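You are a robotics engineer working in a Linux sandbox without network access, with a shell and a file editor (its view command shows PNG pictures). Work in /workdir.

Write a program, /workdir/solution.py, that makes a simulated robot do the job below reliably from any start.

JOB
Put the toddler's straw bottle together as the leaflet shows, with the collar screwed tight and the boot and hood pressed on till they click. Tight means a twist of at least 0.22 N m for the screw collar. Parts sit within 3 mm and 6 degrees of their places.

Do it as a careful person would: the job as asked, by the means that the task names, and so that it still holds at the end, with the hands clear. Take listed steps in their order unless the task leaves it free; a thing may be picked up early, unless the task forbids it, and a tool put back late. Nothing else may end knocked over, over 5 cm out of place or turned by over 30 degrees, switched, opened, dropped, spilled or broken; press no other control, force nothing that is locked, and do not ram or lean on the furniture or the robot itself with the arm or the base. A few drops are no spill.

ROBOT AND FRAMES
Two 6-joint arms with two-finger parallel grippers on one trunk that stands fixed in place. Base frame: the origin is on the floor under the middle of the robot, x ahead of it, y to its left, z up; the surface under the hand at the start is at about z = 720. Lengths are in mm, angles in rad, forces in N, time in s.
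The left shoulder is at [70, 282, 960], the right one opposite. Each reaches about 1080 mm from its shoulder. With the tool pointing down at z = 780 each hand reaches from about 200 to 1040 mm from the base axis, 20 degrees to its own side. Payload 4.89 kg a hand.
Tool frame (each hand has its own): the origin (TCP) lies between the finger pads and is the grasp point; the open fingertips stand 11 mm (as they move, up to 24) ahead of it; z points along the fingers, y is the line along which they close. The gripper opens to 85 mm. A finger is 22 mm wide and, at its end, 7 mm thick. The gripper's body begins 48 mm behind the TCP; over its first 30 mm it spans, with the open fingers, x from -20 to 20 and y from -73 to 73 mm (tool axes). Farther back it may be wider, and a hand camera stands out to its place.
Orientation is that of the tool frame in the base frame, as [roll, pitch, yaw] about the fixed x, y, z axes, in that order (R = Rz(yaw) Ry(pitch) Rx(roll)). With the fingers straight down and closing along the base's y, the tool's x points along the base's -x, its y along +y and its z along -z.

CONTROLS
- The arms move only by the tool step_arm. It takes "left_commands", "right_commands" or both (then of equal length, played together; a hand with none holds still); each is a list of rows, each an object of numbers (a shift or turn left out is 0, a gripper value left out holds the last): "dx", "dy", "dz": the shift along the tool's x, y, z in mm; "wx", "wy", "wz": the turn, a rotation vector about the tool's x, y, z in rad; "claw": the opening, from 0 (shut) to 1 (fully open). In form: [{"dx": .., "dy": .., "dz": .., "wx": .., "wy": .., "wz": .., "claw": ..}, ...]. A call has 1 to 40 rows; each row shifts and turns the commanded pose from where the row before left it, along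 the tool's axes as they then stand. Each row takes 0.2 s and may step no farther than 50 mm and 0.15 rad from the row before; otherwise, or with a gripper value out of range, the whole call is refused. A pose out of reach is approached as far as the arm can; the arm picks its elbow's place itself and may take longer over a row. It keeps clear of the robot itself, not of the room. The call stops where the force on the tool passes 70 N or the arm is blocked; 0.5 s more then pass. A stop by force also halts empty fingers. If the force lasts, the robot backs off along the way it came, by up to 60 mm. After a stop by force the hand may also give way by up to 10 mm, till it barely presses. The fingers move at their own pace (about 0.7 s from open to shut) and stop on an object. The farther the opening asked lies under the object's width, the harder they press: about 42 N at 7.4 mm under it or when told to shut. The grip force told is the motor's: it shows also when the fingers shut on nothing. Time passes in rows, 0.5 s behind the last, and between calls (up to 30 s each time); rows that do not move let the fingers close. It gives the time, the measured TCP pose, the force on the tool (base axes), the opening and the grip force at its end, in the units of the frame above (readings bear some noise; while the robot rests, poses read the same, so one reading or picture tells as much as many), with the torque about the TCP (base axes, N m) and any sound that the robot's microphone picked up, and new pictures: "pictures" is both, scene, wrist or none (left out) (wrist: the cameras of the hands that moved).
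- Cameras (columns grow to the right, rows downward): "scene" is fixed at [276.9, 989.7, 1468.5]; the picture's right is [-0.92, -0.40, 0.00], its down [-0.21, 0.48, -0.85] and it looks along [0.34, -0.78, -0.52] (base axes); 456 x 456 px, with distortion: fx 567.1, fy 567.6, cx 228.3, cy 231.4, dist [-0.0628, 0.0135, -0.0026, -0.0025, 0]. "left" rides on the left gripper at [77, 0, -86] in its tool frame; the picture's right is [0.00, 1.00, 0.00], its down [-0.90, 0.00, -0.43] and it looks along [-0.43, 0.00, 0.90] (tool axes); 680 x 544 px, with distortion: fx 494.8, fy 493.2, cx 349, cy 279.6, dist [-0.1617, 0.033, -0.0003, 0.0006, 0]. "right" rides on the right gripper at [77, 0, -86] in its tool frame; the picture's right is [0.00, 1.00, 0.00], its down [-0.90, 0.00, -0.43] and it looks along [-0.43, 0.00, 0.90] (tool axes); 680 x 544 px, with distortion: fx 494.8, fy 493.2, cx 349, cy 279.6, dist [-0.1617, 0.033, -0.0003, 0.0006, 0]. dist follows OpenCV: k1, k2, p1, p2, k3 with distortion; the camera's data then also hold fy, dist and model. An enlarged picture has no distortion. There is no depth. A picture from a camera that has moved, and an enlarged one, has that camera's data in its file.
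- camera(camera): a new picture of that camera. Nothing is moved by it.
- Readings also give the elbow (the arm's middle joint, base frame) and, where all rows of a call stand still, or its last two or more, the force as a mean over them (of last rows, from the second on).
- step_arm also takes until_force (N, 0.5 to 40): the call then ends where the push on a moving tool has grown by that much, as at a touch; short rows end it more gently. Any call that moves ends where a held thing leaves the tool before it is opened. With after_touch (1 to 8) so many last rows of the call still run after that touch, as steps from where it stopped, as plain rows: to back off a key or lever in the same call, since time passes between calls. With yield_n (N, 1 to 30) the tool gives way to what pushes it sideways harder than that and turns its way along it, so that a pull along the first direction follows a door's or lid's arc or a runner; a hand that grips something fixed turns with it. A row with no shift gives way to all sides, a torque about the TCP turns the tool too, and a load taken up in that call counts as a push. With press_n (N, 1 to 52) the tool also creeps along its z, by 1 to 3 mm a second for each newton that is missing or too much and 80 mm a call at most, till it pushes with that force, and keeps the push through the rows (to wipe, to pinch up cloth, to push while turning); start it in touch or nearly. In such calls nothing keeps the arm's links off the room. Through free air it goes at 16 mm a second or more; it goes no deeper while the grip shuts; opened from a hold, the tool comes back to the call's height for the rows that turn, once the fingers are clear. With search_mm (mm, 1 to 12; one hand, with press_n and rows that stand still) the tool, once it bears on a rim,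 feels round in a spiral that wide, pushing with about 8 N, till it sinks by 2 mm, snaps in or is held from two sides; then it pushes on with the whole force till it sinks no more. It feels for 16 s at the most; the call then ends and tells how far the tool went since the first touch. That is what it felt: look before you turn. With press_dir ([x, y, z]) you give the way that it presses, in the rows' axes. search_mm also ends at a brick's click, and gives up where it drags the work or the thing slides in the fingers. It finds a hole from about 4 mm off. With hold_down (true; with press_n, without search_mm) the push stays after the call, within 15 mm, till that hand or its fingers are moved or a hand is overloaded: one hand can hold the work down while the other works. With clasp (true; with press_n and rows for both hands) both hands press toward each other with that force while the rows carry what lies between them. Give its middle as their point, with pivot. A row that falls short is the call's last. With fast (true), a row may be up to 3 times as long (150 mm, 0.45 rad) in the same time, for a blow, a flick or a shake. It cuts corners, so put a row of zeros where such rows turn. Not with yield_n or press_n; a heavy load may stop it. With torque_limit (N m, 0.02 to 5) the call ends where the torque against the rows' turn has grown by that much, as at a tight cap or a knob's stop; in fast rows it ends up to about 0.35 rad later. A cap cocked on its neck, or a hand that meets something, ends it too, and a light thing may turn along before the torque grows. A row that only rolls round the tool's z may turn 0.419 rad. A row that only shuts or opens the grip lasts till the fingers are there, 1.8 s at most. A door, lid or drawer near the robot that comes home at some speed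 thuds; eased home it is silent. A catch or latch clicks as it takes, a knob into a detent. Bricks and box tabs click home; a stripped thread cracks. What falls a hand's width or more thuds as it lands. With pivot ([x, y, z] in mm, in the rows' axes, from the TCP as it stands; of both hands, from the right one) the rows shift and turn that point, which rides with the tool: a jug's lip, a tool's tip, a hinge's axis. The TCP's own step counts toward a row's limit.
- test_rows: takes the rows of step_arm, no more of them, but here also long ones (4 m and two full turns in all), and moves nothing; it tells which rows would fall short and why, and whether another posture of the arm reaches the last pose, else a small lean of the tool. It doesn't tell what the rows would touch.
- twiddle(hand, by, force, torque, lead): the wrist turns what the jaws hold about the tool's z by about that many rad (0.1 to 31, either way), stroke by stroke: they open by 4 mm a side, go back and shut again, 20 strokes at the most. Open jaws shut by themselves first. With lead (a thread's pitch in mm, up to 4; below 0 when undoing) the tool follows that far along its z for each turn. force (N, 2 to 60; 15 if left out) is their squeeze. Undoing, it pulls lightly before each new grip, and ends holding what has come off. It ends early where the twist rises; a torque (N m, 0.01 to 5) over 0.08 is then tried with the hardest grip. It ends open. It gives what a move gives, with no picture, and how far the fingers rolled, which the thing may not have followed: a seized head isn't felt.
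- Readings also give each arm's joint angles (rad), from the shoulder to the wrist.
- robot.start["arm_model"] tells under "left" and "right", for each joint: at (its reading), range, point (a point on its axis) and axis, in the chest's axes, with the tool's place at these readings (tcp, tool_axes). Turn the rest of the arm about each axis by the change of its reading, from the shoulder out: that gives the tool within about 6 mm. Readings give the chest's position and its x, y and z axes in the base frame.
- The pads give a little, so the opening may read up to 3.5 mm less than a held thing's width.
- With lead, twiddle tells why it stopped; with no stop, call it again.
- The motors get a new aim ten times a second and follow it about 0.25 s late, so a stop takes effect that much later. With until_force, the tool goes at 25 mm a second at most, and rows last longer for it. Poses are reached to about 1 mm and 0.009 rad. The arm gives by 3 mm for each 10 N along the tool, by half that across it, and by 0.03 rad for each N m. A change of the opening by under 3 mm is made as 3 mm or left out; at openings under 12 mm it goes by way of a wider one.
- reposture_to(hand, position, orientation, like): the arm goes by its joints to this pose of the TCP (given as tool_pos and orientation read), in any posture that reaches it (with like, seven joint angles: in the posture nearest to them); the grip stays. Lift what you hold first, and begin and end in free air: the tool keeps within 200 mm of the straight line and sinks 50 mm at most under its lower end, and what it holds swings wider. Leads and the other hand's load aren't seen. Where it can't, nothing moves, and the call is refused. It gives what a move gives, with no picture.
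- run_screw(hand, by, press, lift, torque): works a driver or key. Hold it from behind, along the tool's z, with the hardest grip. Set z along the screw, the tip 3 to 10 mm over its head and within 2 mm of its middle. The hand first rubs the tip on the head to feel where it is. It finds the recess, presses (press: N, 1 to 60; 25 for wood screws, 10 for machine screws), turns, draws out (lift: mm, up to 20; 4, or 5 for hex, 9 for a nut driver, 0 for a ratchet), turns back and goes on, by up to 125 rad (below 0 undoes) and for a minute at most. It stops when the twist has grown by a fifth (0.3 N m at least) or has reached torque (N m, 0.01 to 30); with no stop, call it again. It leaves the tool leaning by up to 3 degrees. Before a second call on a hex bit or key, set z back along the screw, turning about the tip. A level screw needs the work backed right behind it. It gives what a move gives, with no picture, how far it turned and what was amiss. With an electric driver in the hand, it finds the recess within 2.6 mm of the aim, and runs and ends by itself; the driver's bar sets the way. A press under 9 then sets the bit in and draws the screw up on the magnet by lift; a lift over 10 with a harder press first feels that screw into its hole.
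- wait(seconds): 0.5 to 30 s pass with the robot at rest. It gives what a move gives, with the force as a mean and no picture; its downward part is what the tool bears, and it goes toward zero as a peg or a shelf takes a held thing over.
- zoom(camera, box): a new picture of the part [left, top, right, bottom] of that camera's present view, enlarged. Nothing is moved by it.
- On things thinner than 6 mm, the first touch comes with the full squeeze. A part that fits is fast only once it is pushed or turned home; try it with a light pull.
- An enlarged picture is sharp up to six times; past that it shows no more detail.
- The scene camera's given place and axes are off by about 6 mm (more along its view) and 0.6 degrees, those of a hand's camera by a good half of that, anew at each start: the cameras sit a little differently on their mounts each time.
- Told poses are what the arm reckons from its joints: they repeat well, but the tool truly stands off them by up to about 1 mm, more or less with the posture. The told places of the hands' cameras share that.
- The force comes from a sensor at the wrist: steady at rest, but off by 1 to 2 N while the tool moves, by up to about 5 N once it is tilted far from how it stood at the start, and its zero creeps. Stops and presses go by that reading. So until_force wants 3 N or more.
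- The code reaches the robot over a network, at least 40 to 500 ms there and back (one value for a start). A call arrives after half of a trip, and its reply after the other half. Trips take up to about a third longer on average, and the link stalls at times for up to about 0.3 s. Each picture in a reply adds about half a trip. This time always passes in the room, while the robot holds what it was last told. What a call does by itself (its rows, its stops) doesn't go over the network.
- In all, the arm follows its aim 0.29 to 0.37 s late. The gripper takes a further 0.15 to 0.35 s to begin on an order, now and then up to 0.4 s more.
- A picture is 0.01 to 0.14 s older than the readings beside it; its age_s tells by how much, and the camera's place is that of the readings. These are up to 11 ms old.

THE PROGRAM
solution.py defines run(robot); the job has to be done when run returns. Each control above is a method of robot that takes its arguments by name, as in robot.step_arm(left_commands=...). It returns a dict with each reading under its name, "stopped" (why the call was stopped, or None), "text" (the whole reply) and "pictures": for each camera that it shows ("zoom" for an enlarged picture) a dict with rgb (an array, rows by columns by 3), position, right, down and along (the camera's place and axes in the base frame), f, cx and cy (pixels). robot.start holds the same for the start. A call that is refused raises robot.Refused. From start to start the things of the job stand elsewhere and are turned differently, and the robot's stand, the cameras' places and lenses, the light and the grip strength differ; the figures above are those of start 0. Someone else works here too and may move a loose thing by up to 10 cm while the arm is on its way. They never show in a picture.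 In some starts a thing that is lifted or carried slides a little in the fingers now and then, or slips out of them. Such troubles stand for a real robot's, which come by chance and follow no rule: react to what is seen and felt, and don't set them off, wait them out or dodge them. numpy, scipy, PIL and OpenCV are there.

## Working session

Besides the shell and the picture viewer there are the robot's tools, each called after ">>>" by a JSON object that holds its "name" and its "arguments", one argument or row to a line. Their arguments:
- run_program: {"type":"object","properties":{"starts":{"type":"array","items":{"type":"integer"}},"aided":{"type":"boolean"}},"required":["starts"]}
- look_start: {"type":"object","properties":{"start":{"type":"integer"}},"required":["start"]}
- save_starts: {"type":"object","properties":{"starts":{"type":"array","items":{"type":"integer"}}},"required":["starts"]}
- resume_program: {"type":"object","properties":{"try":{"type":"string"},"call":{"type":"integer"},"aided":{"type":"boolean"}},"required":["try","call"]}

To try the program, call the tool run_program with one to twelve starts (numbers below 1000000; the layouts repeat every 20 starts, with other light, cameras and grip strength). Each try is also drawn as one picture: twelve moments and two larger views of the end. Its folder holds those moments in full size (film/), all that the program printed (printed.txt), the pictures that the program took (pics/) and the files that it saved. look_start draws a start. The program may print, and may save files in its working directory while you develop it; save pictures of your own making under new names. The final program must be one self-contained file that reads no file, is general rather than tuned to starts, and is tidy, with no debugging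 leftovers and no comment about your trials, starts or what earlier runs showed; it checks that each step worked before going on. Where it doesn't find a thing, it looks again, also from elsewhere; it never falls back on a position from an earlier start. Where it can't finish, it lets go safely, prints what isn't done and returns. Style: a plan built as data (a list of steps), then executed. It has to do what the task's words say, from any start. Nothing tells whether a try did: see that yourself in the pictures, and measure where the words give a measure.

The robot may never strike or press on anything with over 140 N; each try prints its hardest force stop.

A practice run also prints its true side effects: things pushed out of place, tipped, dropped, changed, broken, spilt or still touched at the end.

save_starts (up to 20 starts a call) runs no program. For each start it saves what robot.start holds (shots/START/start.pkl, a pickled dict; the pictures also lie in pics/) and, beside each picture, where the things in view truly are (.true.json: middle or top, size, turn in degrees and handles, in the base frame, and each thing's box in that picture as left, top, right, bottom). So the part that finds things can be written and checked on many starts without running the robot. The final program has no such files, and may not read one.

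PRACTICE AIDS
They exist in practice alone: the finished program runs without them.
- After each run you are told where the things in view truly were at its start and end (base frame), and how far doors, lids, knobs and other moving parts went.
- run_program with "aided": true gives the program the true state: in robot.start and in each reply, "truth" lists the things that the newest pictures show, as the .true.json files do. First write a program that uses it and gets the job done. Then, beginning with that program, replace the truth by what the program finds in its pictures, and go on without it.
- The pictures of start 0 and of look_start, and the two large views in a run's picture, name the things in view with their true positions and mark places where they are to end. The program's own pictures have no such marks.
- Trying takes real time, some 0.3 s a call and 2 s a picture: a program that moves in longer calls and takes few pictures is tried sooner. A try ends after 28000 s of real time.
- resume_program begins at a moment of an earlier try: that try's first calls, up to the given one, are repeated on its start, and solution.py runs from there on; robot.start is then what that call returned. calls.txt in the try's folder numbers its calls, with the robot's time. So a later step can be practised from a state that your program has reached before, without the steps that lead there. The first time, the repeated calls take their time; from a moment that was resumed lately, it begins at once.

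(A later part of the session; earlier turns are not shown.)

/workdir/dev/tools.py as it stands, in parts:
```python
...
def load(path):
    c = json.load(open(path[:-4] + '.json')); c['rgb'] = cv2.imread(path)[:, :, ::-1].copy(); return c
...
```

```bash
cd /workdir; cat src/c_pictures.py
```

```text
# ---------------------------------------------------------------- pictures

CAMERA_PLACE = np.array([77.0, 0.0, -86.3])
CAMERA_AXES = turn([0, -math.asin(0.43), 0]) @ np.array([[0.0, -1, 0], [1, 0, 0], [0, 0, 1]])


class View:
    """A hand camera's picture. mount: its measured shift and turn in its own axes, and its told place's bias."""

    def __init__(self, picture, mount=np.zeros(9)):
        self.rgb = np.ascontiguousarray(picture["rgb"])
        self.told_eye = np.array(picture["position"], float)
        self.told_axes = Rotation.from_matrix(np.array([picture[k] for k in ("right", "down", "along")]).T).as_matrix()
        self.focal = np.array([picture["f"], picture.get("fy", picture["f"])], float)
        self.centre = np.array([picture["cx"], picture["cy"]], float)
        self.dist = None if picture.get("dist") is None else np.array(picture["dist"], float)
        self.size = np.array(self.rgb.shape[1::-1])
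        self.smooth = cv2.GaussianBlur(self.rgb.astype(np.float32), (0, 0), 0.9)
        self.set_mount(mount)

    def set_mount(self, mount):
        self.eye = self.told_eye - mount[6:] + self.told_axes @ mount[:3]
        self.axes = self.told_axes @ turn(mount[3:6])
        self.tool_axes = self.told_axes @ CAMERA_AXES.T
        self.tool = self.told_eye - mount[6:] - self.tool_axes @ CAMERA_PLACE

    def project(self, P):
        d = (P - self.eye) @ self.axes
        depth = np.maximum(d[..., 2], 1.0)
        x, y = d[..., 0] / depth, d[..., 1] / depth
        if self.dist is not None:
            k1, k2, p1, p2, k3 = self.dist
            r2 = np.minimum(x * x + y * y, 1.5)
            g = 1 + r2 * (k1 + r2 * (k2 + r2 * k3))
            x, y = x * g + 2 * p1 * x * y + p2 * (r2 + 2 * x * x), y * g + p1 * (r2 + 2 * y * y) + 2 * p2 * x * y
        return np.stack([x, y], -1) * self.focal + self.centre

    def rays(self, uv):
        xy = (np.array(uv, float).reshape(-1, 2) - self.centre) / self.focal
        if self.dist is not None:
            xy = cv2.undistortPoints(xy[:, None], np.eye(3), self.dist)[:, 0]
        return unit(np.c_[xy, np.ones(len(xy))] @ self.axes.T)

    def on_level(self, uv, z):
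        rays = self.rays(uv)
        return self.eye + rays * ((z - self.eye[2]) / rays[:, 2])[:, None]

    def inside(self, uv, margin=2):
        return ((uv >= margin) & (uv <= self.size - 1 - margin)).all(-1)

    def scale(self, point):
        """Pixels to the millimetre at a point."""
        return self.focal[0] / max((point - self.eye) @ self.axes[:, 2], 1.0)

    def sample(self, uv, image=None):
        uv = uv.astype(np.float32)
        return cv2.remap(self.smooth if image is None else image, uv[..., 0], uv[..., 1], cv2.INTER_LINEAR,
                         borderMode=cv2.BORDER_REPLICATE)


def outline(view, shape, pose, hidden=None, spacing=1.2):
    """The part's edges that a view should show: points in the part's frame, pixels, and normals in the picture."""
    P, T = shape.edges(pose.local(view.eye), spacing)
    uv = view.project(pose.world(P))
    along = unit(view.project(pose.world(P + 0.01 * T)) - uv + 1e-12)
    keep = view.inside(uv)
    if hidden is not None:
        keep &= ~hidden(pose.world(P), view.eye)
    return P[keep], uv[keep], (along[:, ::-1] * [1, -1])[keep]


def nearest_edges(view, uv, normals, reach):
    """For each pixel: the offset along its normal to the most telling edge within reach, and that edge's strength."""
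    span = int(math.ceil(reach)) + 2
    offsets = np.arange(-span, span + 0.25, 0.5)
    line = view.sample(uv[:, None] + normals[:, None] * offsets[:, None])
    slope = np.linalg.norm(line[:, 2:] - line[:, :-2], axis=-1)
    left, mid, right = slope[:, :-2], slope[:, 1:-1], slope[:, 2:]
    offsets = offsets[2:-2]
    worth = np.sqrt(mid) * (mid >= left) * (mid > right) * np.exp(-(offsets / reach) ** 2)
    best = worth.argmax(1)
    left, mid, right, worth = (a[np.arange(len(uv)), best] for a in (left, mid, right, worth))
    fine = 0.25 * (left - right) / np.minimum(left - 2 * mid + right, -1e-6)
    return offsets[best] + fine.clip(-0.5, 0.5), mid * (worth > 0)


def best_shift(view, uv, normals, reach):
    """The shift in the picture, within reach, that lays the edges best on those that it shows."""
    shrink = min(1.0, 14.0 / reach)
    image = cv2.resize(view.smooth, None, fx=shrink, fy=shrink, interpolation=cv2.INTER_AREA)
    gx, gy = cv2.Sobel(image, cv2.CV_32F, 1, 0) / 8, cv2.Sobel(image, cv2.CV_32F, 0, 1) / 8
    tensor = np.dstack([(gx * gx).sum(2), 2 * (gx * gy).sum(2), (gy * gy).sum(2)])
    span = int(reach * shrink) + 1
    shifts = np.mgrid[-span:span + 1, -span:span + 1].reshape(2, -1).T
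    J = view.sample(((uv + 0.5) * shrink - 0.5)[:, None] + shifts, tensor)
    nx, ny = normals[:, :1], normals[:, 1:]
    across = J[..., 0] * nx * nx + J[..., 1] * nx * ny + J[..., 2] * ny * ny
    total = J[..., 0] + J[..., 2] + 1.0
    score = ((across / total).clip(0, 1) ** 2 * np.minimum(total, 400) ** 0.25).sum(0)
    return shifts[score.argmax()] / shrink


def has_colour(rgb, colour):
    r, g, b = np.moveaxis(np.log(rgb + 3.0), -1, 0)
    (cool, warm), (greenish, rosy) = COLOURS[colour]
    return (r - b > cool) & (r - b < warm) & (r + b - 2 * g > greenish) & (r + b - 2 * g < rosy)


def colour_fill(view, shape, pose, hidden=None):
    """The share of the shape's visible faces that the picture shows in their colour."""
    P, area, colours = shape.faces(pose.local(view.eye))
    uv = view.project(pose.world(P))
    keep = view.inside(uv)
    if hidden is not None and keep.any():
        keep &= ~hidden(pose.world(P), view.eye)
    if not keep.any():
        return 0.0
    rgb, area, colours = view.sample(uv[None, keep])[0], area[keep], colours[keep]
    return sum(area[(colours == c) & has_colour(rgb, c)].sum() for c in set(colours)) / area.sum()


@dataclass
class Fit:
    """A pose as found by its edges, with the shares of its edges and of its colour that the pictures bear out."""

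    pose: Pose
    support: float = 0.0
    fill: float = 0.0
    matches: tuple = ()

    @property
    def score(self):
        return self.support * min(1.0, self.fill / 0.5)

    @property
    def sure(self):
        return self.score > 0.66


def fit(views, shape, pose, slack, search=0.0, hidden=None):
    """Lay a shape on the edges in the views. slack: how far (x, y, z, two tilts) may plausibly be off."""
    slack = np.array(slack, float)
    pivot = 0.9 * max(points[:, 1].max() for points in shape.shown.values())
    if search:
        view = views[0]
        _, uv, normals = outline(view, shape, pose, hidden)
        if len(uv) < 20:
            return Fit(pose)
        anchor = pose.at(pivot)
        seen = view.project(anchor) + best_shift(view, uv, normals, search * view.scale(anchor))
        ray = view.rays(seen)[0]
        across = np.eye(3) - np.outer(ray, ray)
        weight = np.diag(0.01 / slack[:3] ** 2)
        pose = Pose(pose.foot + np.linalg.solve(across + weight, across @ (view.eye - anchor)), pose.axis)
    start, step = pose, np.zeros(5)
    for reach in (1.6, 1.0, 0.7, 0.5, 0.35, 0.35):
        matches, good, count = [], 0, 0
        for view in views:
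            P, uv, normals = outline(view, shape, pose, hidden)
            if len(P) < 20:
                continue
            scale = view.scale(pose.at(pivot))
            offset, strength = nearest_edges(view, uv, normals, max(reach * scale, 1.5))
            weight = np.sqrt(np.clip((strength - 1.0) / 8.0, 0, 1)) / max(0.3 * reach * scale, 0.5)
            matches.append((view, P, uv + normals * offset[:, None], normals, weight))
            good += np.sum((strength > 2.0) & (np.abs(offset) < max(0.3 * scale, 0.8)))
            count += len(P)
        if not matches:
            return Fit(pose)

        def misfit(x):
            trial = start.moved(x, pivot)
            return np.concatenate([softened(edge_misfit(m, trial)) for m in matches] + [3 * x / slack])

        step = least_squares(misfit, step, x_scale=[1, 1, 1, 0.02, 0.02], max_nfev=8, method="lm").x
        pose = start.moved(step, pivot)
    return Fit(pose, good / count, colour_fill(views[0], shape, pose, hidden), tuple(matches))


def edge_misfit(match, pose):
    view, P, seen, normals, weight = match
    return ((view.project(pose.world(P)) - seen) * normals).sum(1) * weight


def softened(error):
    return np.sign(error) * np.sqrt(np.log1p(error * error))


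def patches(view, name, level, count=4):
    """The places on a level where a wide picture shows most of a part's colour, in a patch of its size."""
    part = PARTS[name]
    mask = has_colour(view.smooth, part.colour)
    size = 0.6 * part.mark[1] * view.focal[0] / max(view.eye[2] - level, 100.0)
    if part.colour == "white":
        grey = view.rgb[..., 1]
        mask &= view.smooth[..., 1] > 1.12 * cv2.medianBlur(grey, 2 * int(3 * size) + 1)
    mask = mask.astype(np.float32)
    blob = cv2.GaussianBlur(mask, (0, 0), size) - 0.7 * cv2.GaussianBlur(mask, (0, 0), 2.2 * size)
    rows, cols = np.nonzero((blob >= cv2.dilate(blob, np.ones((int(3 * size),) * 2))) & (blob > 0.03))
    uv = np.c_[cols, rows][np.argsort(-blob[rows, cols])[:count]]
    if len(uv) == 0:
        return []
    return [P for P, ray in zip(view.on_level(uv, level), view.rays(uv)) if ray[2] < -0.3]


def sightings(view, shape, floor, hidden):
    """Where a wide picture may show a shape standing on a level, the likeliest first."""
    fits = []
    for name, z in shape.layers[-3:]:
        height, radius = PARTS[name].mark
        for P in patches(view, name, floor + z + height):
            fits.append(fit([view], shape, Pose([P[0], P[1], floor]), [30, 30, 2, 0.003, 0.003], max(radius, 12), hidden))
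    return sorted((f for f in fits if f.score > 0.3), key=lambda f: -f.score)
```

```bash
cd /workdir; cat dev/p2.py dev/dbg.py dev/e4.py
```

```text
# ---------------------------------------------------------------- the hands

FULL_OPENING = 85.0
ROW_KEYS = ("dx", "dy", "dz", "wx", "wy", "wz")


def tip_reach(opening):
    """How far the fingertips stand ahead of the TCP at an opening."""
    return 11.0 + 0.93 * (math.sqrt(57.15 ** 2 - (opening / 2 - 5) ** 2) - 43.13)


def fingers_hide(view, opening):
    """A test of which points the hand's own fingers hide from its camera."""
    tip = tip_reach(opening)

    def hidden(P, eye):
        P, eye = (P - view.tool) @ view.tool_axes, (eye - view.tool) @ view.tool_axes
        Q = P[:, None] + unit(eye - P)[:, None] * np.r_[0:60:1.5, 60:260:3.0][:, None]
        x, y, z = np.abs(Q[..., 0]), np.abs(Q[..., 1]) - opening / 2, Q[..., 2]
        pads = (x < 11.6) & (y < 7.6) & (z < tip)
        backs = (x < 8.2) & (y < 14) & (z < tip - 6)
        links = (x < 15) & (y < 19) & (z < tip - 35) | (x < 21) & (y < 60) & (z < tip - 44)
        return ((pads | backs | links) & (y > -0.6)).any(1)

    return hidden


class Hand:
    """One arm: keeps track of its commanded pose, moves it in straight lines and takes its pictures."""

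    def __init__(self, robot, side):
        self.robot, self.side = robot, side
        self.mount = np.zeros(9)
        self.lens = robot.start["pictures"][side] if side in robot.start["pictures"] else robot.camera(camera=side)["pictures"][side]
        self.reply = robot.start
        self.aim, self.axes = self.measured()

    def read(self, name):
        return self.reply[self.side + "_" + name]

    def measured(self):
        return np.array(self.read("tool_pos"), float), Rotation.from_euler("xyz", self.read("orientation")).as_matrix()

    @property
    def opening(self):
        return self.read("gripper_width")

    @property
    def force(self):
        return np.array(self.read("ft_force"), float)

    def play(self, rows, **options):
        self.reply = self.robot.step_arm(**{self.side + "_commands": rows}, **options)
        for row in rows:
            self.aim = self.aim + self.axes @ [row.get(k, 0.0) for k in ROW_KEYS[:3]]
            self.axes = self.axes @ turn([row.get(k, 0.0) for k in ROW_KEYS[3:]])
        place, axes = self.measured()
        if np.linalg.norm(place - self.aim) > 1.5:
            self.aim = place
        if np.linalg.norm(turn_vector(self.axes.T @ axes)) > 0.015:
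            self.axes = axes
        trace(self, rows, options)
        return self.reply["stopped"]

    def line(self, place, axes=None, step=35.0):
        """Rows from the commanded pose straight to another."""
        swing = np.zeros(3) if axes is None else turn_vector(self.axes.T @ axes)
        shift = np.array(place, float) - self.aim
        count = max(1, math.ceil(np.linalg.norm(shift) / step), math.ceil(np.linalg.norm(swing) / 0.14))
        return [dict(zip(ROW_KEYS, map(float, np.r_[shift @ self.axes @ turn(swing * i / count), swing] / count)))
                for i in range(count)]

    def move(self, place, axes=None, step=35.0, **options):
        rows = self.line(place, axes, step)
        for first in range(0, len(rows), 40):
            stopped = self.play(rows[first:first + 40], **options)
            if stopped:
                return stopped
        return None

    def shift(self, by, step=35.0, **options):
        return self.move(self.aim + by, None, step, **options)

    def claw(self, opening):
        self.play([{"claw": float(np.clip(opening / FULL_OPENING, 0, 1))}])
        return self.opening

    def wide(self):
        return View(self.robot.camera(camera=self.side)["pictures"][self.side], self.mount)

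    def zoom(self, points, margin):
        """An enlarged picture of some points and a margin (mm) round them."""
        axes = self.axes @ CAMERA_AXES
        frame = View(dict(self.lens, position=self.aim + self.axes @ CAMERA_PLACE, right=axes[:, 0], down=axes[:, 1],
                          along=axes[:, 2]), np.r_[self.mount[:6], 0, 0, 0])
        points = np.array(points, float).reshape(-1, 3)
        uv, pad = frame.project(points), margin * np.array([[frame.scale(p)] for p in points])
        low, high = (uv - pad).min(0), (uv + pad).max(0)
        half = frame.size * np.clip(((high - low) / frame.size).max(), 1 / 6, 0.98) / 2
        middle = np.clip((low + high) / 2, half, frame.size - half)
        box = [int(round(b)) for b in np.r_[middle - half, middle + half]]
        view = View(self.robot.zoom(camera=self.side, box=box)["pictures"]["zoom"], self.mount)
        view.reading = self.measured()[0]
        return view

    def eye_pose(self, point, distance, yaw=0.0, lean=0.0):
        """The tool pose from which the camera looks straight at a point."""
        axes = fingers_down(yaw, lean)
        return point - axes @ (CAMERA_PLACE + distance * CAMERA_AXES[:, 2]), axes


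def calibrate(hand, shape, pose, views):
    """Work out how the hand's camera sits from several views of one part; returns the part's pose and the misfit."""
    bias = np.mean([v.told_eye - v.told_axes @ CAMERA_AXES.T @ CAMERA_PLACE - v.reading for v in views], axis=0)
    x = np.zeros(9)
    for search in (12.0, 0.0):
        for view in views:
            view.set_mount(np.r_[x[:6], bias])
        fits = [fit([v], shape, Pose(pose.foot + x[6:]), [10, 10, 5, 0.01, 0.01], search, pivot=shape.height / 2)
                for v in views]
        fits = [(view, P, view.project(f.pose.world(P)), normals, weight)
                for f in fits if f.support > 0.6 for view, P, _, normals, weight in f.matches]

        def misfit(x):
            errors = [x / [4, 4, 4, 0.012, 0.012, 0.012, 30, 30, 3]]
            for match in fits:
                view, weight = match[0], match[4]
                view.set_mount(np.r_[x[:6], bias])
                error = edge_misfit(match, Pose(pose.foot + x[6:]))
                errors.append(error / (0.15 * view.scale(pose.foot) * np.linalg.norm(weight)) * 1.4)
            return np.concatenate(errors)

        result = least_squares(misfit, x, x_scale="jac")
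        x = result.x
    hand.mount = np.r_[x[:6], bias]
    return Pose(pose.foot + x[6:]), len(fits), math.sqrt(2 * result.cost / max(len(fits), 1))

import pickle, os
np.set_printoptions(suppress=True, linewidth=200, precision=2)
_n = [0]
def trace(hand, rows, options):
    r = hand.reply; p, R = hand.measured()
    extra = {k: v for k, v in r.items() if k not in ('text', 'pictures', 'truth', 'time_s', 'stopped') and not k.startswith(('left', 'right', 'chest', 'stopped'))}
    if options or r['stopped'] or extra or any('claw' in x for x in rows):
        print(f"  t{r['time_s']} {hand.side[0]} {options} {rows[-1].get('claw','')} p{p} F{hand.force} M{hand.read('moment')} w{hand.opening} g{hand.read('gripper_force')} {(r['stopped'] or '')[:90]} {extra or ''}")
def snap(tag, view, items=()):
    im = view.rgb.copy()
    for shape, pose, hidden in items:
        for u in outline(view, shape, pose, hidden)[1]:
            cv2.circle(im, (int(round(u[0]*16)), int(round(u[1]*16))), 11, (255, 0, 255), -1, cv2.LINE_AA, 4)
    cv2.putText(im, tag, (5, 20), 0, .6, (255, 255, 255), 2)
    cv2.imwrite(f'dbg_{_n[0]:03d}_{tag}.jpg', im[:, :, ::-1]); _n[0] += 1

NAMES = dict(boot='bottle boot', bottle='toddler bottle', handles='handle ring', ring='neck ring', disc='straw disc', straw='valve straw', spout='drinking spout', collar='screw collar', hood='spout hood')
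TIP = dict(bottle=108, handles=-1, ring=-1, disc=16.5, straw=131, spout=6, collar=5, hood=12)
WIDTH = dict(bottle=40.8, handles=54.8, ring=50.8, disc=16, straw=12, spout=24.2, collar=52, hood=47)
DATA = []
def rough(robot, name):
    t = {t['name']: t for t in robot.start['truth']}[NAMES[name]]
    return Pose(t['centre'][:2] + [t['foot_top_z'][1] - SHAPES[name].height])
def calib(hand, name, pose):
    shape = SHAPES[name]; mid = pose.at(shape.height / 2); views = []
    for d, yaw, lean in [(380, 0, 0), (290, 1.3, 0), (210, 0, 0), (290, -1.3, 0), (290, 0, -.35), (260, 0, .45)]:
        hand.move(*hand.eye_pose(mid, d, yaw, lean)); views.append(hand.zoom(mid, shape.radius + 16))
    pose, n, e = calibrate(hand, shape, pose, views)
    print('calib', hand.side, hand.mount[:3], hand.mount[3:6] * 1000, hand.mount[6:], pose.foot, n, e); print('MOUNT', list(map(float, hand.mount)))
    return pose
def see(hand, name, pose, slack, search=0., extra=None, tag='see', lo=0):
    shape = SHAPES[name]
    v = hand.zoom([pose.at(lo), pose.at(shape.height)], shape.radius + 6 + search)
    hid = fingers_hide(v, hand.opening)
    if extra:
        fh = hid; hid = lambda P, eye: fh(P, eye) | extra(P, eye, v)
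    f = fit([v], shape, pose, slack, search, hid, pivot=shape.height * .9)
    print(tag, name, f.pose.foot, 'd', f.pose.foot - pose.foot, 'axis', f.pose.axis[:2] * 1000, 'sup', round(f.support, 2))
    snap(f'{tag}_{name}', v, [(shape, f.pose, hid)]); DATA.append((tag, name, {k: x for k, x in v.__dict__.items() if k != 'smooth'}, f.pose.foot, f.pose.axis, hand.opening))
    return f.pose, v
def in_tool(pose, p, R): return Pose((pose.foot - p) @ R, pose.axis @ R)
def in_world(pose, p, R): return Pose(R @ pose.foot + p, R @ pose.axis)
def pick(hand, name, pose, yaw, squeeze, lift):
    shape = SHAPES[name]; w = WIDTH[name]
    hand.move(np.r_[hand.aim[:2], max(hand.aim[2], 960)])
    hand.move(np.r_[pose.foot[:2], 960], fingers_down(yaw))
    hand.claw(min(85, max(w, 2 * shape.radius) + 20))
    hand.move(pose.at(shape.height + 75))
    pose, v = see(hand, name, pose, [10, 10, 1.5, .003, .003] if name != 'straw' else [10, 10, 1, .05, .05], 8)
    hand.claw(w + 12)
    at = pose.at(TIP[name] + tip_reach(w))
    hand.move(at + [0, 0, 25]); hand.move(at, step=8, until_force=6)
    hand.claw(w - squeeze)
    held = in_tool(pose, hand.aim, hand.axes); print('expected', held.foot, held.axis)
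    hand.shift([0, 0, lift], step=15)
    return inhand(hand, name, held)
def inhand(hand, name, held):
    pose, v = see(hand, name, in_world(held, hand.aim, hand.axes), [2, 2, 3, .05, .05], 3, tag='held')
    held = in_tool(pose, v.tool, v.tool_axes); print('   held', held.foot, held.axis[:2] * 1000, 'tool-aim', v.tool - hand.aim)
    return held, v
def place(hand, name, held, tname, target, entry, seat, yaw, force=4, lo=0):
    shape = SHAPES[name]
    axes = fingers_down(yaw); axes = align(axes @ held.axis, UP) @ axes
    pose_for = lambda h: target.at(h) - axes @ held.foot
    hand.move(np.r_[hand.aim[:2], max(hand.aim[2], pose_for(entry + 50)[2])])
    hand.move(np.r_[pose_for(entry)[:2], hand.aim[2]], axes); hand.move(pose_for(entry + 50))
    def extra(P, eye, v):
        w = in_world(held, v.tool, v.tool_axes); e = w.local(eye); Q = w.local(P)
        Q = Q[:, None] + unit(e - Q)[:, None] * np.arange(0, 200, 1.5)[:, None]
        return ((np.hypot(Q[..., 0], Q[..., 1]) < shape.radius + 1) & (Q[..., 2] > -1) & (Q[..., 2] < shape.height + 1)).any(1)
    target, v = see(hand, tname, target, [5, 5, 1, .003, .003], 5, extra, 'target', lo)
    hand.move(pose_for(entry + 10))
    held, v = inhand(hand, name, held)
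    t2, v = see(hand, tname, target, [1, 1, .1, .001, .001], 0, extra, 'near', lo)
    w = in_world(held, v.tool, v.tool_axes); err = target.at(entry + 2) - w.foot; print('err', err, 'axis', w.axis[:2] * 1000)
    hand.shift(err, step=4)
    held, v = inhand(hand, name, held); w = in_world(held, v.tool, v.tool_axes); print('left', target.at(entry + 2) - w.foot)
    z0 = hand.measured()[0][2] - (w.foot[2] - target.foot[2])
    hand.shift([0, 0, seat - entry - 2 - 5], step=2 if entry - seat < 50 else 4, until_force=force)
    print('foot over target foot', hand.measured()[0][2] - z0, 'seat', seat)
    return target, held, z0
def let_go(hand, name):
    hand.claw(WIDTH[name] + 12); hand.shift([0, 0, 60], step=15)
```

```bash
cd /workdir; cat dev/r8.py dev/r13.py dev/r14.py dev/m0.py dev/u1.py dev/tools.py; cat solution.py | tail -40
```

```text
def pick_ring(hand, pose, yaw):
    hand.move(np.r_[hand.aim[:2], max(hand.aim[2], 960)]); hand.claw(70)
    hand.move(np.r_[pose.foot[:2], 960], fingers_down(yaw)); hand.move(pose.at(80))
    pose, v = see(hand, 'ring', pose, [10, 10, 1.5, .003, .003], 8)
    hand.claw(16)
    at = pose.at(24) + hand.axes[:, 1] * 22.0
    hand.move(at + [0, 0, 20]); hand.move(at + [0, 0, 4], step=8); hand.move(at - [0, 0, 4], step=1, until_force=3)
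    hand.claw(0)
    held = in_tool(pose, hand.aim, hand.axes); print('expected', held.foot)
    hand.shift([0, 0, 6], step=2); hand.shift([0, 0, 30], step=15)
    return inhand(hand, 'ring', held)
def run(robot):
    L = Hand(robot, 'left'); R = Hand(robot, 'right'); L.mount = ML; R.mount = MR
    bottle = Pose([654.45, 77.97, 725])
    yaw = math.pi / 2 + math.radians(5)
    R.move((600, -250, 1000), fingers_down())
    held, _ = pick_ring(L, T['ring'], yaw)
    bottle, held, z0 = place(L, 'ring', held, 'bottle', bottle, 130, 128, yaw - .35, force=3, lo=100)
    snap('down', L.zoom(bottle.at(120), 45))
    L.claw(14); snap('open', L.zoom(bottle.at(120), 45)); L.shift([0, 0, 60], step=15); L.claw(70); L.move(bottle.at(190))
    see(L, 'ring', Pose(bottle.at(111)), [2, 2, 3, .03, .03], 2)
    L.move(L.aim + [0, 0, 80]); L.move((450, 380, 1000), fingers_down())
    held, _ = pick(R, 'disc', T['disc'], 0, 4, 30)
    bottle, held, z0 = place(R, 'disc', held, 'bottle', bottle, 130, 118, 0, force=4, lo=100)
    let_go(R, 'disc'); R.claw(70)
    disc, _ = see(R, 'disc', Pose(bottle.at(118)), [2, 2, 3, .03, .03], 2)
    held, _ = pick(R, 'straw', T['straw'], 0, 4, 60)
    disc, held, z0 = place(R, 'straw', held, 'disc', disc, 25, 25 - 130, 0, force=4, lo=12)
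    let_go(R, 'straw'); R.claw(70)
    straw, _ = see(R, 'straw', Pose(disc.at(-105)), [2, 2, 3, .003, .003], 2, lo=125)
    held, _ = pick(R, 'spout', T['spout'], 0, 4, 30)
    disc, held, z0 = place(R, 'spout', held, 'disc', disc, 37, 15, 0, force=4, lo=12)
    let_go(R, 'spout'); R.claw(70)
    spout, _ = see(R, 'spout', Pose(disc.at(15)), [2, 2, 3, .03, .03], 2)
    held, _ = pick(R, 'collar', T['collar'], 0, 8, 30)
    spout, held, z0 = place(R, 'collar', held, 'spout', spout, 42, -20, 0, force=4)
    held, v = inhand(R, 'collar', held); print('collar foot over bottle', in_world(held, v.tool, v.tool_axes).foot - bottle.foot)
    print('BOTTLE', bottle.foot)
    pickle.dump(DATA, open('data.pkl', 'wb'))
def tr(robot, hand, tag):
    r = robot.camera(camera='scene')
    print(tag, [(t['name'][:9], t['centre'], t['yaw']) for t in r['truth'] if t['name'] in ('bottle boot', 'toddler bottle', 'screw collar', 'handle ring')])
def yaw_of(hand):
    R = hand.measured()[1]; return math.atan2(-R[1, 0], -R[0, 0])
def run(robot):
    L = Hand(robot, 'left'); R = Hand(robot, 'right'); L.mount = ML; R.mount = MR
    R.claw(64); R.shift([0, 0, 40])
    bottle = Pose([654.6, 78.3, 725])
    axes = fingers_down(math.radians(-15), math.radians(63)); ahead = unit(axes[:, 2] * [1, 1, 0])
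    at = bottle.at(77) - 8 * axes[:, 2]
    L.claw(63)
    L.move(at - 70 * ahead + [0, 0, 100], axes); print('a', L.measured()[0], L.read('joint angles'))
    L.move(at - 70 * ahead, step=20, until_force=5)
    b, v = see(L, 'boot', Pose(bottle.at(-5)), [3, 3, .5, .002, .002], 3)
    b, v = see(L, 'bottle', bottle, [3, 3, .5, .002, .002], 3)
    L.move(b.at(77) - 8 * axes[:, 2], step=10, until_force=4); snap('hold1', L.wide())
    L.claw(40); tr(robot, R, 'held')
    collar = Pose([654.1, 79.4, 847.5]); total = 0
    for stroke in range(6):
        R.claw(62); R.move(collar.at(8 + 20.3 + 3), fingers_down(1.5))
        collar, v = see(R, 'collar', collar, [2, 2, 3, .01, .01], 2)
        R.move(collar.at(8 + 20.3)); R.claw(30)
        y0 = yaw_of(R)
        s = R.play([{'wz': .125}] * 24, press_n=5, torque_limit=.1); total += (y0 - yaw_of(R)) % (2 * math.pi)
        tr(robot, R, f'stroke {stroke} total {total:.2f}')
        if s: break
    for k in range(30):
        s = R.play([{'wz': .03}, {}, {}]); print(round(yaw_of(R), 3), R.read('moment'), R.force, R.reply['left_moment'], s, R.reply.get('heard'))
        if k % 4 == 0: tr(robot, R, '')
        if abs(R.read('moment')[2]) > .7 or 'heard' in R.reply: break
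    tr(robot, R, 'end')
def run(robot):
    L = Hand(robot, 'left'); R = Hand(robot, 'right'); L.mount = ML; R.mount = MR
    R.claw(64); R.shift([0, 0, 70])
    ahead = unit(L.axes[:, 2] * [1, 1, 0])
    L.claw(63); L.shift(-70 * ahead, step=15); L.shift([0, 0, 100]); L.move((450, 380, 1000), fingers_down())
    collar = Pose([654.8, 79.5, 839.5])
    held, _ = pick(R, 'hood', T['hood'], 0, 4, 30)
    collar, held, z0 = place(R, 'hood', held, 'collar', collar, 62, 26, 0, force=4)
    let_go(R, 'hood'); R.claw(70)
    hood, _ = see(R, 'hood', Pose(collar.at(29)), [2, 2, 3, .03, .03], 2)
    R.claw(0); R.move(hood.at(43 + 24 + 8), fingers_down()); R.shift([0, 0, -14], step=2, until_force=4)
    for f in (15, 25, 35, 42, 50):
        R.play([{'dz': 0}] * 8, press_n=f)
        if 'heard' in R.reply: break
    R.shift([0, 0, 20], step=5); R.claw(70); R.shift([0, 0, 20])
    hood, _ = see(R, 'hood', Pose(collar.at(26)), [2, 2, 3, .03, .03], 2)
    R.shift([0, 0, 60])
WIDTH['ring'] = 6.5
ML = np.array([0.69002, -2.15204, -2.72933, -0.00229, -0.00369, 0.00161, -0.48101, 0.05155, -0.67002])
MR = np.array([-1.71578, -1.99211, 0.93428, 0.00418, -0.00216, 0.00552, 2.19967, -0.28091, 1.68085])
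T = dict(ring=Pose([708, 212, 732]), disc=Pose([660, -79, 724]), spout=Pose([654, -169, 724]), collar=Pose([740, -84, 724]), hood=Pose([821, -95, 724]), straw=Pose([814, -179, 724]))
import glob, pickle, time
for f in 'a_geometry b_parts c_pictures'.split(): exec(open(f'src/{f}.py').read())
s = open('dev/p2.py').read(); exec(s[:s.index('class Hand')])
np.set_printoptions(suppress=True, precision=2, linewidth=200)
NAMES = dict(boot='bottle boot', bottle='toddler bottle', handles='handle ring', ring='neck ring', disc='straw disc', straw='valve straw', spout='drinking spout', collar='screw collar', hood='spout hood')
S = {}; t0 = time.time()
for f in sorted(glob.glob('runs/018_*/data.pkl')):
    out, truth = pickle.load(open(f, 'rb')); tr = {t['name']: t for t in truth}
    for side, pic in out:
        v = View(pic)
        for n, full in NAMES.items():
            if full not in tr: continue
            t = tr[full]; F = sightings(v, alone(n), 720 + PARTS[n].rests[0], fingers_hide(v, 85))
            ok = [np.linalg.norm(x.pose.foot[:2] - t['centre'][:2]) < 11 for x in F]
            mine = (side == 'left') == (n in ('bottle', 'handles', 'ring')) or n == 'boot'
            S.setdefault(n, [[], [], []])
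            if mine: S[n][0].append(max([x.score for x, o in zip(F, ok) if o], default=0)); S[n][2].append(max([x.fill for x, o in zip(F, ok) if o], default=0))
            S[n][1].append(max([x.score for x, o in zip(F, ok) if not o], default=0))
for n, (a, b, c) in S.items(): print(f'{n:8} true', np.sort(a)[:6], 'fill', np.sort(c)[:3], 'false', np.sort(b)[-4:])
print(time.time() - t0)
import json, cv2, numpy as np
def load(path):
    c = json.load(open(path[:-4] + '.json')); c['rgb'] = cv2.imread(path)[:, :, ::-1].copy(); return c
def draw(view, uv, col=(255,0,255), im=None):
    im = view.rgb.copy() if im is None else im
    for u in uv: cv2.circle(im, (int(round(u[0]*16)), int(round(u[1]*16))), 12, col, -1, cv2.LINE_AA, 4)
    return im
def sheet(ims, n, path, sc=1.0):
    h = max(i.shape[0] for i in ims); w = max(i.shape[1] for i in ims)
    M = np.zeros((h*((len(ims)+n-1)//n), w*n, 3), np.uint8)
    for i, im in enumerate(ims): M[i//n*h:i//n*h+im.shape[0], i%n*w:i%n*w+im.shape[1]] = im
    if sc != 1: M = cv2.resize(M, None, fx=sc, fy=sc, interpolation=cv2.INTER_AREA)
    cv2.imwrite(path, M[:, :, ::-1])
                for f in fits if f.support > 0.6 for view, P, _, normals, weight in f.matches]

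        def misfit(x):
            errors = [x / [4, 4, 4, 0.012, 0.012, 0.012, 30, 30, 3]]
            for match in fits:
                view, weight = match[0], match[4]
                view.set_mount(np.r_[x[:6], bias])
                error = edge_misfit(match, Pose(pose.foot + x[6:]))
                errors.append(error / (0.15 * view.scale(pose.foot) * np.linalg.norm(weight)) * 1.4)
            return np.concatenate(errors)

        result = least_squares(misfit, x, x_scale="jac")
        x = result.x
    hand.mount = np.r_[x[:6], bias]
    return Pose(pose.foot + x[6:]), len(fits), math.sqrt(2 * result.cost / max(len(fits), 1))

import pickle, os
np.set_printoptions(suppress=True, linewidth=200, precision=2)
_n = [0]
def trace(hand, rows, options):
    r = hand.reply; p, R = hand.measured()
    extra = {k: v for k, v in r.items() if k not in ('text', 'pictures', 'truth', 'time_s', 'stopped') and not k.startswith(('left', 'right', 'chest', 'stopped'))}
    if options or r['stopped'] or extra or any('claw' in x for x in rows):
        print(f"  t{r['time_s']} {hand.side[0]} {options} {rows[-1].get('claw','')} p{p} F{hand.force} M{hand.read('moment')} w{hand.opening} g{hand.read('gripper_force')} {(r['stopped'] or '')[:90]} {extra or ''}")
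def snap(tag, view, items=()):
    im = view.rgb.copy()
    for shape, pose, hidden in items:
        for u in outline(view, shape, pose, hidden)[1]:
            cv2.circle(im, (int(round(u[0]*16)), int(round(u[1]*16))), 11, (255, 0, 255), -1, cv2.LINE_AA, 4)
    cv2.putText(im, tag, (5, 20), 0, .6, (255, 255, 255), 2)
    cv2.imwrite(f'dbg_{_n[0]:03d}_{tag}.jpg', im[:, :, ::-1]); _n[0] += 1
def run(robot):
    L = Hand(robot, 'left'); R = Hand(robot, 'right'); out = []
    print(L.aim, R.aim)
    for hand, other, s, y in ((R, L, -1, -80), (L, R, 1, 200)):
        other.move(np.r_[other.aim[:2], 1060]); other.move((430, -s * 380, 1060), fingers_down())
        hand.move(np.r_[hand.aim[:2], 1060])
        hand.move(*hand.eye_pose(np.array([720., y, 720]), 450, 0, -.3))
        out.append((hand.side, robot.camera(camera=hand.side)['pictures'][hand.side]))
    pickle.dump((out, robot.start['truth']), open('data.pkl', 'wb'))
```

View /workdir/start0/pics/000_scene.png

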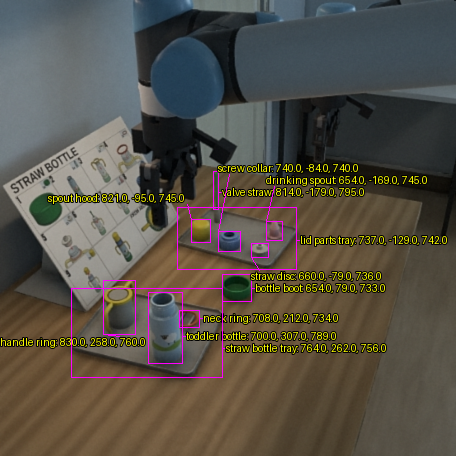

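```bash
cd /workdir; ls runs/017_start0 runs/017_start0/film runs/018_start1 runs/018_start1/pics shots/3 shots/3/pics runs/002_start4/pics; python -c "
import json;d=json.load(open('shots/3/pics/000_scene.true.json'));print(json.dumps(d)[:4000])"
```

```text
runs/002_start4/pics:
000_left.json
000_left.png
000_right.json
000_right.png
000_scene.json
000_scene.png
001_zoom.json
001_zoom.png
002_zoom.json
002_zoom.png
003_zoom.json
003_zoom.png
004_zoom.json
004_zoom.png
005_zoom.json
005_zoom.png

runs/017_start0:
calls.txt
dbg_000_see_hood.jpg
dbg_001_held_hood.jpg
dbg_002_target_collar.jpg
dbg_003_held_hood.jpg
dbg_004_near_collar.jpg
dbg_005_held_hood.jpg
dbg_006_see_hood.jpg
dbg_007_see_hood.jpg
film
film.png
pics
printed.txt
solution.py

runs/017_start0/film:
00_374s.png
01_394s.png
02_394s.png
03_420s.png
04_447s.png
05_474s.png
06_474s.png
07_501s.png
08_528s.png
09_557s.png
10_557s.png
11_564s.png

runs/018_start1:
calls.txt
data.pkl
film
film.png
pics
printed.txt
solution.py

runs/018_start1/pics:
000_left.json
000_left.png
000_right.json
000_right.png
000_scene.json
000_scene.png
006_right.json
006_right.png
012_left.json
012_left.png

shots/3:
pics
start.pkl

shots/3/pics:
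000_left.json
000_left.png
000_left.true.json
000_right.json
000_right.png
000_right.true.json
000_scene.json
000_scene.png
000_scene.true.json
{"time_s": 0.0, "things": [{"name": "bottle boot", "centre": [696.0, 2.0, 733.0], "size": [62.0, 62.0, 26.0], "yaw": -52.0, "tilt": 0, "foot_top_z": [720.0, 746.0], "box": [214, 273, 248, 304]}, {"name": "handle ring", "centre": [820.0, 204.0, 760.0], "size": [121.0, 55.0, 64.0], "yaw": -84.0, "tilt": 0, "foot_top_z": [728.0, 792.0], "box": [76, 283, 126, 345]}, {"name": "neck ring", "centre": [700.0, 155.0, 734.0], "size": [51.0, 51.0, 4.0], "yaw": 6.0, "tilt": 0, "foot_top_z": [732.0, 736.0], "box": [163, 326, 194, 349]}, {"name": "straw disc", "centre": [656.0, -121.0, 736.0], "size": [41.0, 41.0, 25.0], "yaw": -15.0, "tilt": 0, "foot_top_z": [724.0, 749.0], "box": [272, 254, 293, 271]}, {"name": "valve straw", "centre": [786.0, -251.0, 795.0], "size": [12.0, 12.0, 142.0], "yaw": -15.0, "tilt": 0, "foot_top_z": [724.0, 866.0], "box": [258, 162, 264, 205]}, {"name": "drinking spout", "centre": [632.0, -208.0, 745.0], "size": [41.0, 41.0, 42.0], "yaw": -15.0, "tilt": 0, "foot_top_z": [724.0, 766.0], "box": [302, 232, 321, 255]}, {"name": "toddler bottle", "centre": [689.0, 249.0, 789.0], "size": [54.0, 54.0, 130.0], "yaw": -84.0, "tilt": 0, "foot_top_z": [724.0, 854.0], "box": [120, 309, 163, 396]}, {"name": "screw collar", "centre": [733.0, -143.0, 740.0], "size": [52.0, 52.0, 32.0], "yaw": -15.0, "tilt": 0, "foot_top_z": [724.0, 756.0], "box": [242, 231, 268, 257]}, {"name": "spout hood", "centre": [811.0, -169.0, 745.0], "size": [47.0, 47.0, 43.0], "yaw": -15.0, "tilt": 0, "foot_top_z": [724.0, 767.0], "box": [220, 211, 241, 237]}, {"name": "lid parts tray", "centre": [721.0, -186.0, 742.0], "size": [190.0, 250.0, 44.0], "yaw":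 -105.0, "tilt": 0, "foot_top_z": [720.0, 764.0], "box": [202, 202, 340, 287]}, {"name": "straw bottle tray", "centre": [755.0, 206.0, 756.0], "size": [190.0, 250.0, 72.0], "yaw": -84.0, "tilt": 0, "foot_top_z": [720.0, 792.0], "box": [37, 290, 224, 418]}]}
```

```bash
cd /workdir; python mont.py /tmp/m.png 3 0.9 runs/002_start4/pics/00[1-5]_zoom.png; cat runs/017_start0/printed.txt | tail -30; cat mont.py
```

```text
  t495.9 r {} 0.7529411764705882 p[654.8  79.5 867.7] F[ 0.  -0.4 -0.2] M[0.06, -0.01, 0.01] w64.5 g0.0  
  t499.1 l {} 0.7411764705882353 p[646.8  81.4 805.9] F[ 0.5 -2.7 -0.4] M[0.12, 0.06, 0.28] w63.2 g0.1  
  t511.7 r {} 0.7905882352941177 p[819.5 -96.8 959.9] F[-0.1 -0.1  0. ] M[0.0, -0.03, 0.0] w67.6 g0.1  
see hood [820.93 -94.73 724.52] d [-0.07  0.27  0.52] axis [-1.01  0.56] sup 1.0
  t515.9 r {} 0.6941176470588235 p[821.  -95.3 842.4] F[ 0.1 -0.1  0.4] M[0.02, -0.01, 0.02] w59.5 g0.1  
  t519.4 r {'until_force': 6}  p[820.9 -94.9 758.1] F[-0.4 -0.1  0.3] M[0.0, -0.07, 0.01] w59.5 g0.1  
  t521.0 r {} 0.5058823529411764 p[820.9 -94.9 758.2] F[-0.3 -0.2  0.5] M[0.02, -0.07, 0.0] w46.8 g20.0  
expected [-0.03 -0.02 33.18] [ 0.  0. -1.]
held hood [820.99 -94.94 754.3 ] d [ 0.07 -0.21 -0.22] axis [-7.99  2.56] sup 0.99
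   held [-0.06 -0.38 32.28] [ 5.95 -1.07] tool-aim [-0.02  0.26 -1.12]
target collar [654.44  79.55 839.47] d [-0.36  0.05 -0.03] axis [0.26 0.16] sup 0.79
held hood [655.08  79.6  909.92] d [ 0.62  0.03 -1.55] axis [-11.83   1.91] sup 0.99
   held [-1.23 -0.43 32.39] [19.77  0.88] tool-aim [-0.48  0.09 -1.44]
near collar [654.25  79.62 839.48] d [-0.19  0.06  0.01] axis [0.32 0.17] sup 0.95
err [-0.51 -0.12 -6.44] axis [-11.72   2.  ]
held hood [654.68  79.41 903.72] d [-0.45  0.02 -1.2 ] axis [-11.59   1.54] sup 0.99
   held [-1.21 -0.44 32.4 ] [19.39  0.68] tool-aim [-0.36  0.03 -1.18]
left [-0.22  0.15 -0.25]
  t539.6 r {'until_force': 4}  p[654.   79.5 900.5] F[-0.2 -0.3  1.6] M[0.05, -0.02, 0.01] w46.3 g18.3 stopped in row 22 (right hand): the force on the tool changed by as much as was asked; the 
foot over target foot 27.14851164617687 seat 26
  t541.3 r {} 0.6941176470588235 p[654.   79.4 900.5] F[-0.3 -0.2  0.3] M[0.04, -0.05, 0.02] w59.5 g0.1  
  t544.8 r {} 0.8235294117647058 p[654.1  79.3 960.6] F[ 0.3 -0.3 -0.2] M[0.06, 0.04, -0.01] w70.5 g0.0  
see hood [654.61  79.04 866.87] d [ 0.16 -0.52 -1.6 ] axis [-0.1  -0.16] sup 1.0
  t547.7 r {} 0.0 p[654.1  79.4 960.6] F[ 0.1 -0.1 -0.3] M[0.03, 0.0, 0.0] w0.0 g33.6  
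  t551.3 r {'until_force': 4}  p[654.   79.5 934.1] F[-0.1  0.1  1.5] M[-0.02, -0.04, 0.01] w0.0 g33.9 stopped in row 7 (right hand): the force on the tool changed by as much as was asked; the  
  t553.9 r {'press_n': 15}  p[654.7  79.7 933.7] F[-2.8  0.  15.3] M[-0.03, 0.08, 0.02] w0.0 g32.3  
  t556.6 r {'press_n': 25}  p[654.3  79.8 932.7] F[-4.2 -1.3 24.9] M[-0.02, 0.21, 0.0] w0.0 g32.0  {'heard': 'snap'}
  t560.5 r {} 0.8235294117647058 p[654.2  79.2 938.8] F[-0.4 -0.6 -0.2] M[0.08, -0.07, 0.02] w70.5 g0.2  
see hood [654.92  79.45 865.72] d [ 0.47 -0.11  0.25] axis [ 0.58 -0.39] sup 1.0
import sys
from PIL import Image
out=sys.argv[1]; n=int(sys.argv[2]); sc=float(sys.argv[3]); fs=sys.argv[4:]
ims=[Image.open(f).convert('RGB') for f in fs]
ims=[i.resize((int(i.width*sc),int(i.height*sc)),Image.LANCZOS) for i in ims]
w=max(i.width for i in ims);h=max(i.height for i in ims)
M=Image.new('RGB',(w*n,h*((len(ims)+n-1)//n)))
for i,im in enumerate(ims): M.paste(im,((i%n)*w,(i//n)*h))
M.save(out)
```

View /tmp/m.png

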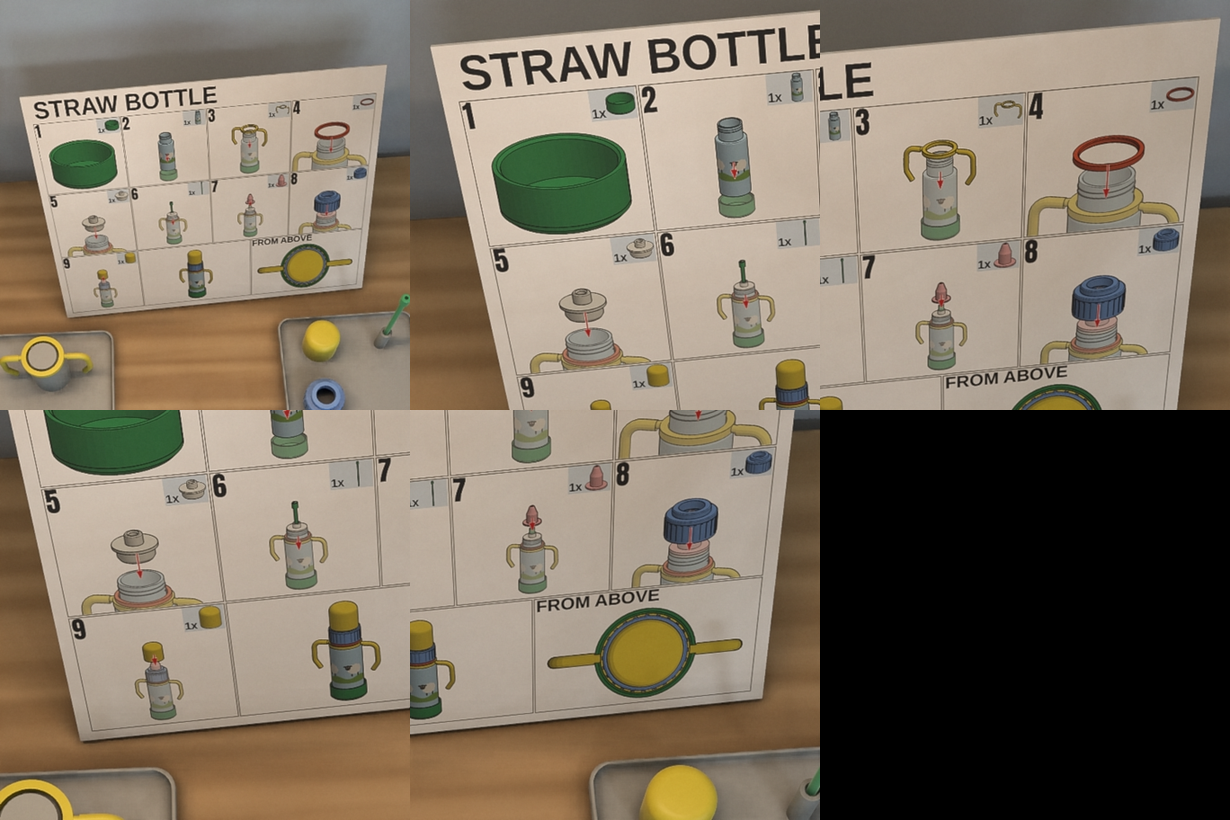

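```bash
cd /workdir; ls runs/013_start0/*.jpg | head -50; python - <<'E'
import json,glob,pickle
import numpy as np
for s in range(20):
    d=json.load(open(f'shots/{s}/pics/000_scene.true.json'))['things']
    t={x['name']:x for x in d}
    st=pickle.load(open(f'shots/{s}/start.pkl','rb'))
    g=lambda n: (t[n]['centre'][:2] if n in t else None)
    print(s, t['bottle boot']['foot_top_z'] if 'bottle boot' in t else None, g('bottle boot'), g('neck ring'), g('toddler bottle'), g('handle ring'), g('straw disc'), g('valve straw'), g('spout hood'), st['chest position'])
E
```

```text
runs/013_start0/dbg_000_see_ring.jpg
runs/013_start0/dbg_001_held_ring.jpg
runs/013_start0/dbg_002_target_bottle.jpg
runs/013_start0/dbg_003_held_ring.jpg
runs/013_start0/dbg_004_near_bottle.jpg
runs/013_start0/dbg_005_held_ring.jpg
runs/013_start0/dbg_006_down.jpg
runs/013_start0/dbg_007_open.jpg
runs/013_start0/dbg_008_see_ring.jpg
runs/013_start0/dbg_009_see_disc.jpg
runs/013_start0/dbg_010_held_disc.jpg
runs/013_start0/dbg_011_target_bottle.jpg
runs/013_start0/dbg_012_held_disc.jpg
runs/013_start0/dbg_013_near_bottle.jpg
runs/013_start0/dbg_014_held_disc.jpg
runs/013_start0/dbg_015_see_disc.jpg
runs/013_start0/dbg_016_see_straw.jpg
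runs/013_start0/dbg_017_held_straw.jpg
runs/013_start0/dbg_018_target_disc.jpg
runs/013_start0/dbg_019_held_straw.jpg
runs/013_start0/dbg_020_near_disc.jpg
runs/013_start0/dbg_021_held_straw.jpg
runs/013_start0/dbg_022_see_straw.jpg
runs/013_start0/dbg_023_see_spout.jpg
runs/013_start0/dbg_024_held_spout.jpg
runs/013_start0/dbg_025_target_disc.jpg
runs/013_start0/dbg_026_held_spout.jpg
runs/013_start0/dbg_027_near_disc.jpg
runs/013_start0/dbg_028_held_spout.jpg
runs/013_start0/dbg_029_see_spout.jpg
runs/013_start0/dbg_030_see_collar.jpg
runs/013_start0/dbg_031_held_collar.jpg
runs/013_start0/dbg_032_target_spout.jpg
runs/013_start0/dbg_033_held_collar.jpg
runs/013_start0/dbg_034_near_spout.jpg
runs/013_start0/dbg_035_held_collar.jpg
runs/013_start0/dbg_036_held_collar.jpg
0 [720.0, 746.0] [654.0, 79.0] [708.0, 212.0] [700.0, 307.0] [830.0, 258.0] [660.0, -79.0] [814.0, -179.0] [821.0, -95.0] [0.1, -0.0, 960.1]
1 [720.0, 746.0] [679.0, 22.0] [708.0, 161.0] [700.0, 256.0] [829.0, 206.0] [668.0, -155.0] [833.0, -237.0] [830.0, -152.0] [0.1, 0.1, 959.9]
2 [720.0, 746.0] [658.0, 25.0] [685.0, 169.0] [673.0, 263.0] [805.0, 219.0] [655.0, -166.0] [814.0, -258.0] [817.0, -173.0] [0.1, 0.0, 960.0]
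3 [720.0, 746.0] [696.0, 2.0] [700.0, 155.0] [689.0, 249.0] [820.0, 204.0] [656.0, -121.0] [786.0, -251.0] [811.0, -169.0] [-0.0, 0.0, 960.1]
4 [720.0, 746.0] [613.0, 139.0] [639.0, 266.0] [642.0, 361.0] [765.0, 297.0] [615.0, -68.0] [775.0, -159.0] [777.0, -74.0] [-0.0, -0.3, 960.1]
5 [720.0, 746.0] [694.0, 55.0] [741.0, 221.0] [748.0, 316.0] [868.0, 248.0] [717.0, -99.0] [873.0, -196.0] [879.0, -111.0] [-0.1, -0.1, 960.2]
6 [720.0, 746.0] [644.0, 69.0] [680.0, 213.0] [672.0, 307.0] [802.0, 257.0] [665.0, -96.0] [825.0, -187.0] [827.0, -102.0] [-0.1, 0.0, 960.2]
7 [720.0, 746.0] [730.0, 126.0] [724.0, 254.0] [706.0, 347.0] [840.0, 312.0] [691.0, -45.0] [848.0, -140.0] [853.0, -55.0] [0.0, 0.0, 960.0]
8 [720.0, 746.0] [740.0, -37.0] [679.0, 134.0] [671.0, 228.0] [800.0, 179.0] [644.0, -153.0] [803.0, -245.0] [806.0, -160.0] [0.1, 0.1, 960.1]
9 [720.0, 746.0] [743.0, 102.0] [725.0, 272.0] [717.0, 367.0] [846.0, 318.0] [707.0, -35.0] [864.0, -130.0] [869.0, -45.0] [-0.2, 0.1, 960.0]
10 [720.0, 746.0] [687.0, 3.0] [679.0, 146.0] [673.0, 241.0] [801.0, 189.0] [647.0, -142.0] [809.0, -229.0] [809.0, -144.0] [0.0, -0.1, 960.0]
11 [720.0, 746.0] [643.0, -21.0] [701.0, 134.0] [692.0, 229.0] [822.0, 181.0] [669.0, -146.0] [828.0, -236.0] [831.0, -151.0] [-0.0, 0.0, 959.9]
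12 [720.0, 746.0] [597.0, 79.0] [652.0, 228.0] [631.0, 321.0] [766.0, 291.0] [616.0, -75.0] [781.0, -156.0] [778.0, -71.0] [0.2, 0.0, 959.8]
13 [720.0, 746.0] [704.0, -21.0] [694.0, 157.0] [681.0, 251.0] [813.0, 208.0] [657.0, -168.0] [822.0, -249.0] [819.0, -164.0] [0.0, 0.2, 959.7]
14 [720.0, 746.0] [658.0, -21.0] [685.0, 171.0] [683.0, 265.0] [809.0, 208.0] [669.0, -141.0] [820.0, -247.0] [830.0, -162.0] [0.0, -0.1, 960.0]
15 [720.0, 746.0] [743.0, 33.0] [758.0, 216.0] [749.0, 311.0] [879.0, 262.0] [714.0, -117.0] [871.0, -213.0] [876.0, -128.0] [-0.1, -0.1, 959.9]
16 [720.0, 746.0] [654.0, 14.0] [694.0, 142.0] [686.0, 237.0] [816.0, 188.0] [665.0, -160.0] [836.0, -227.0] [826.0, -142.0] [-0.0, 0.2, 960.0]
17 [720.0, 746.0] [727.0, 10.0] [710.0, 158.0] [709.0, 253.0] [835.0, 195.0] [654.0, -120.0] [798.0, -235.0] [814.0, -151.0] [0.0, -0.0, 960.1]
18 [720.0, 746.0] [649.0, 68.0] [689.0, 197.0] [686.0, 292.0] [813.0, 237.0] [654.0, -94.0] [815.0, -182.0] [816.0, -97.0] [-0.1, -0.0, 959.9]
19 [720.0, 746.0] [607.0, 87.0] [651.0, 228.0] [638.0, 323.0] [770.0, 279.0] [612.0, -63.0] [777.0, -145.0] [774.0, -60.0] [-0.0, -0.0, 960.0]
```

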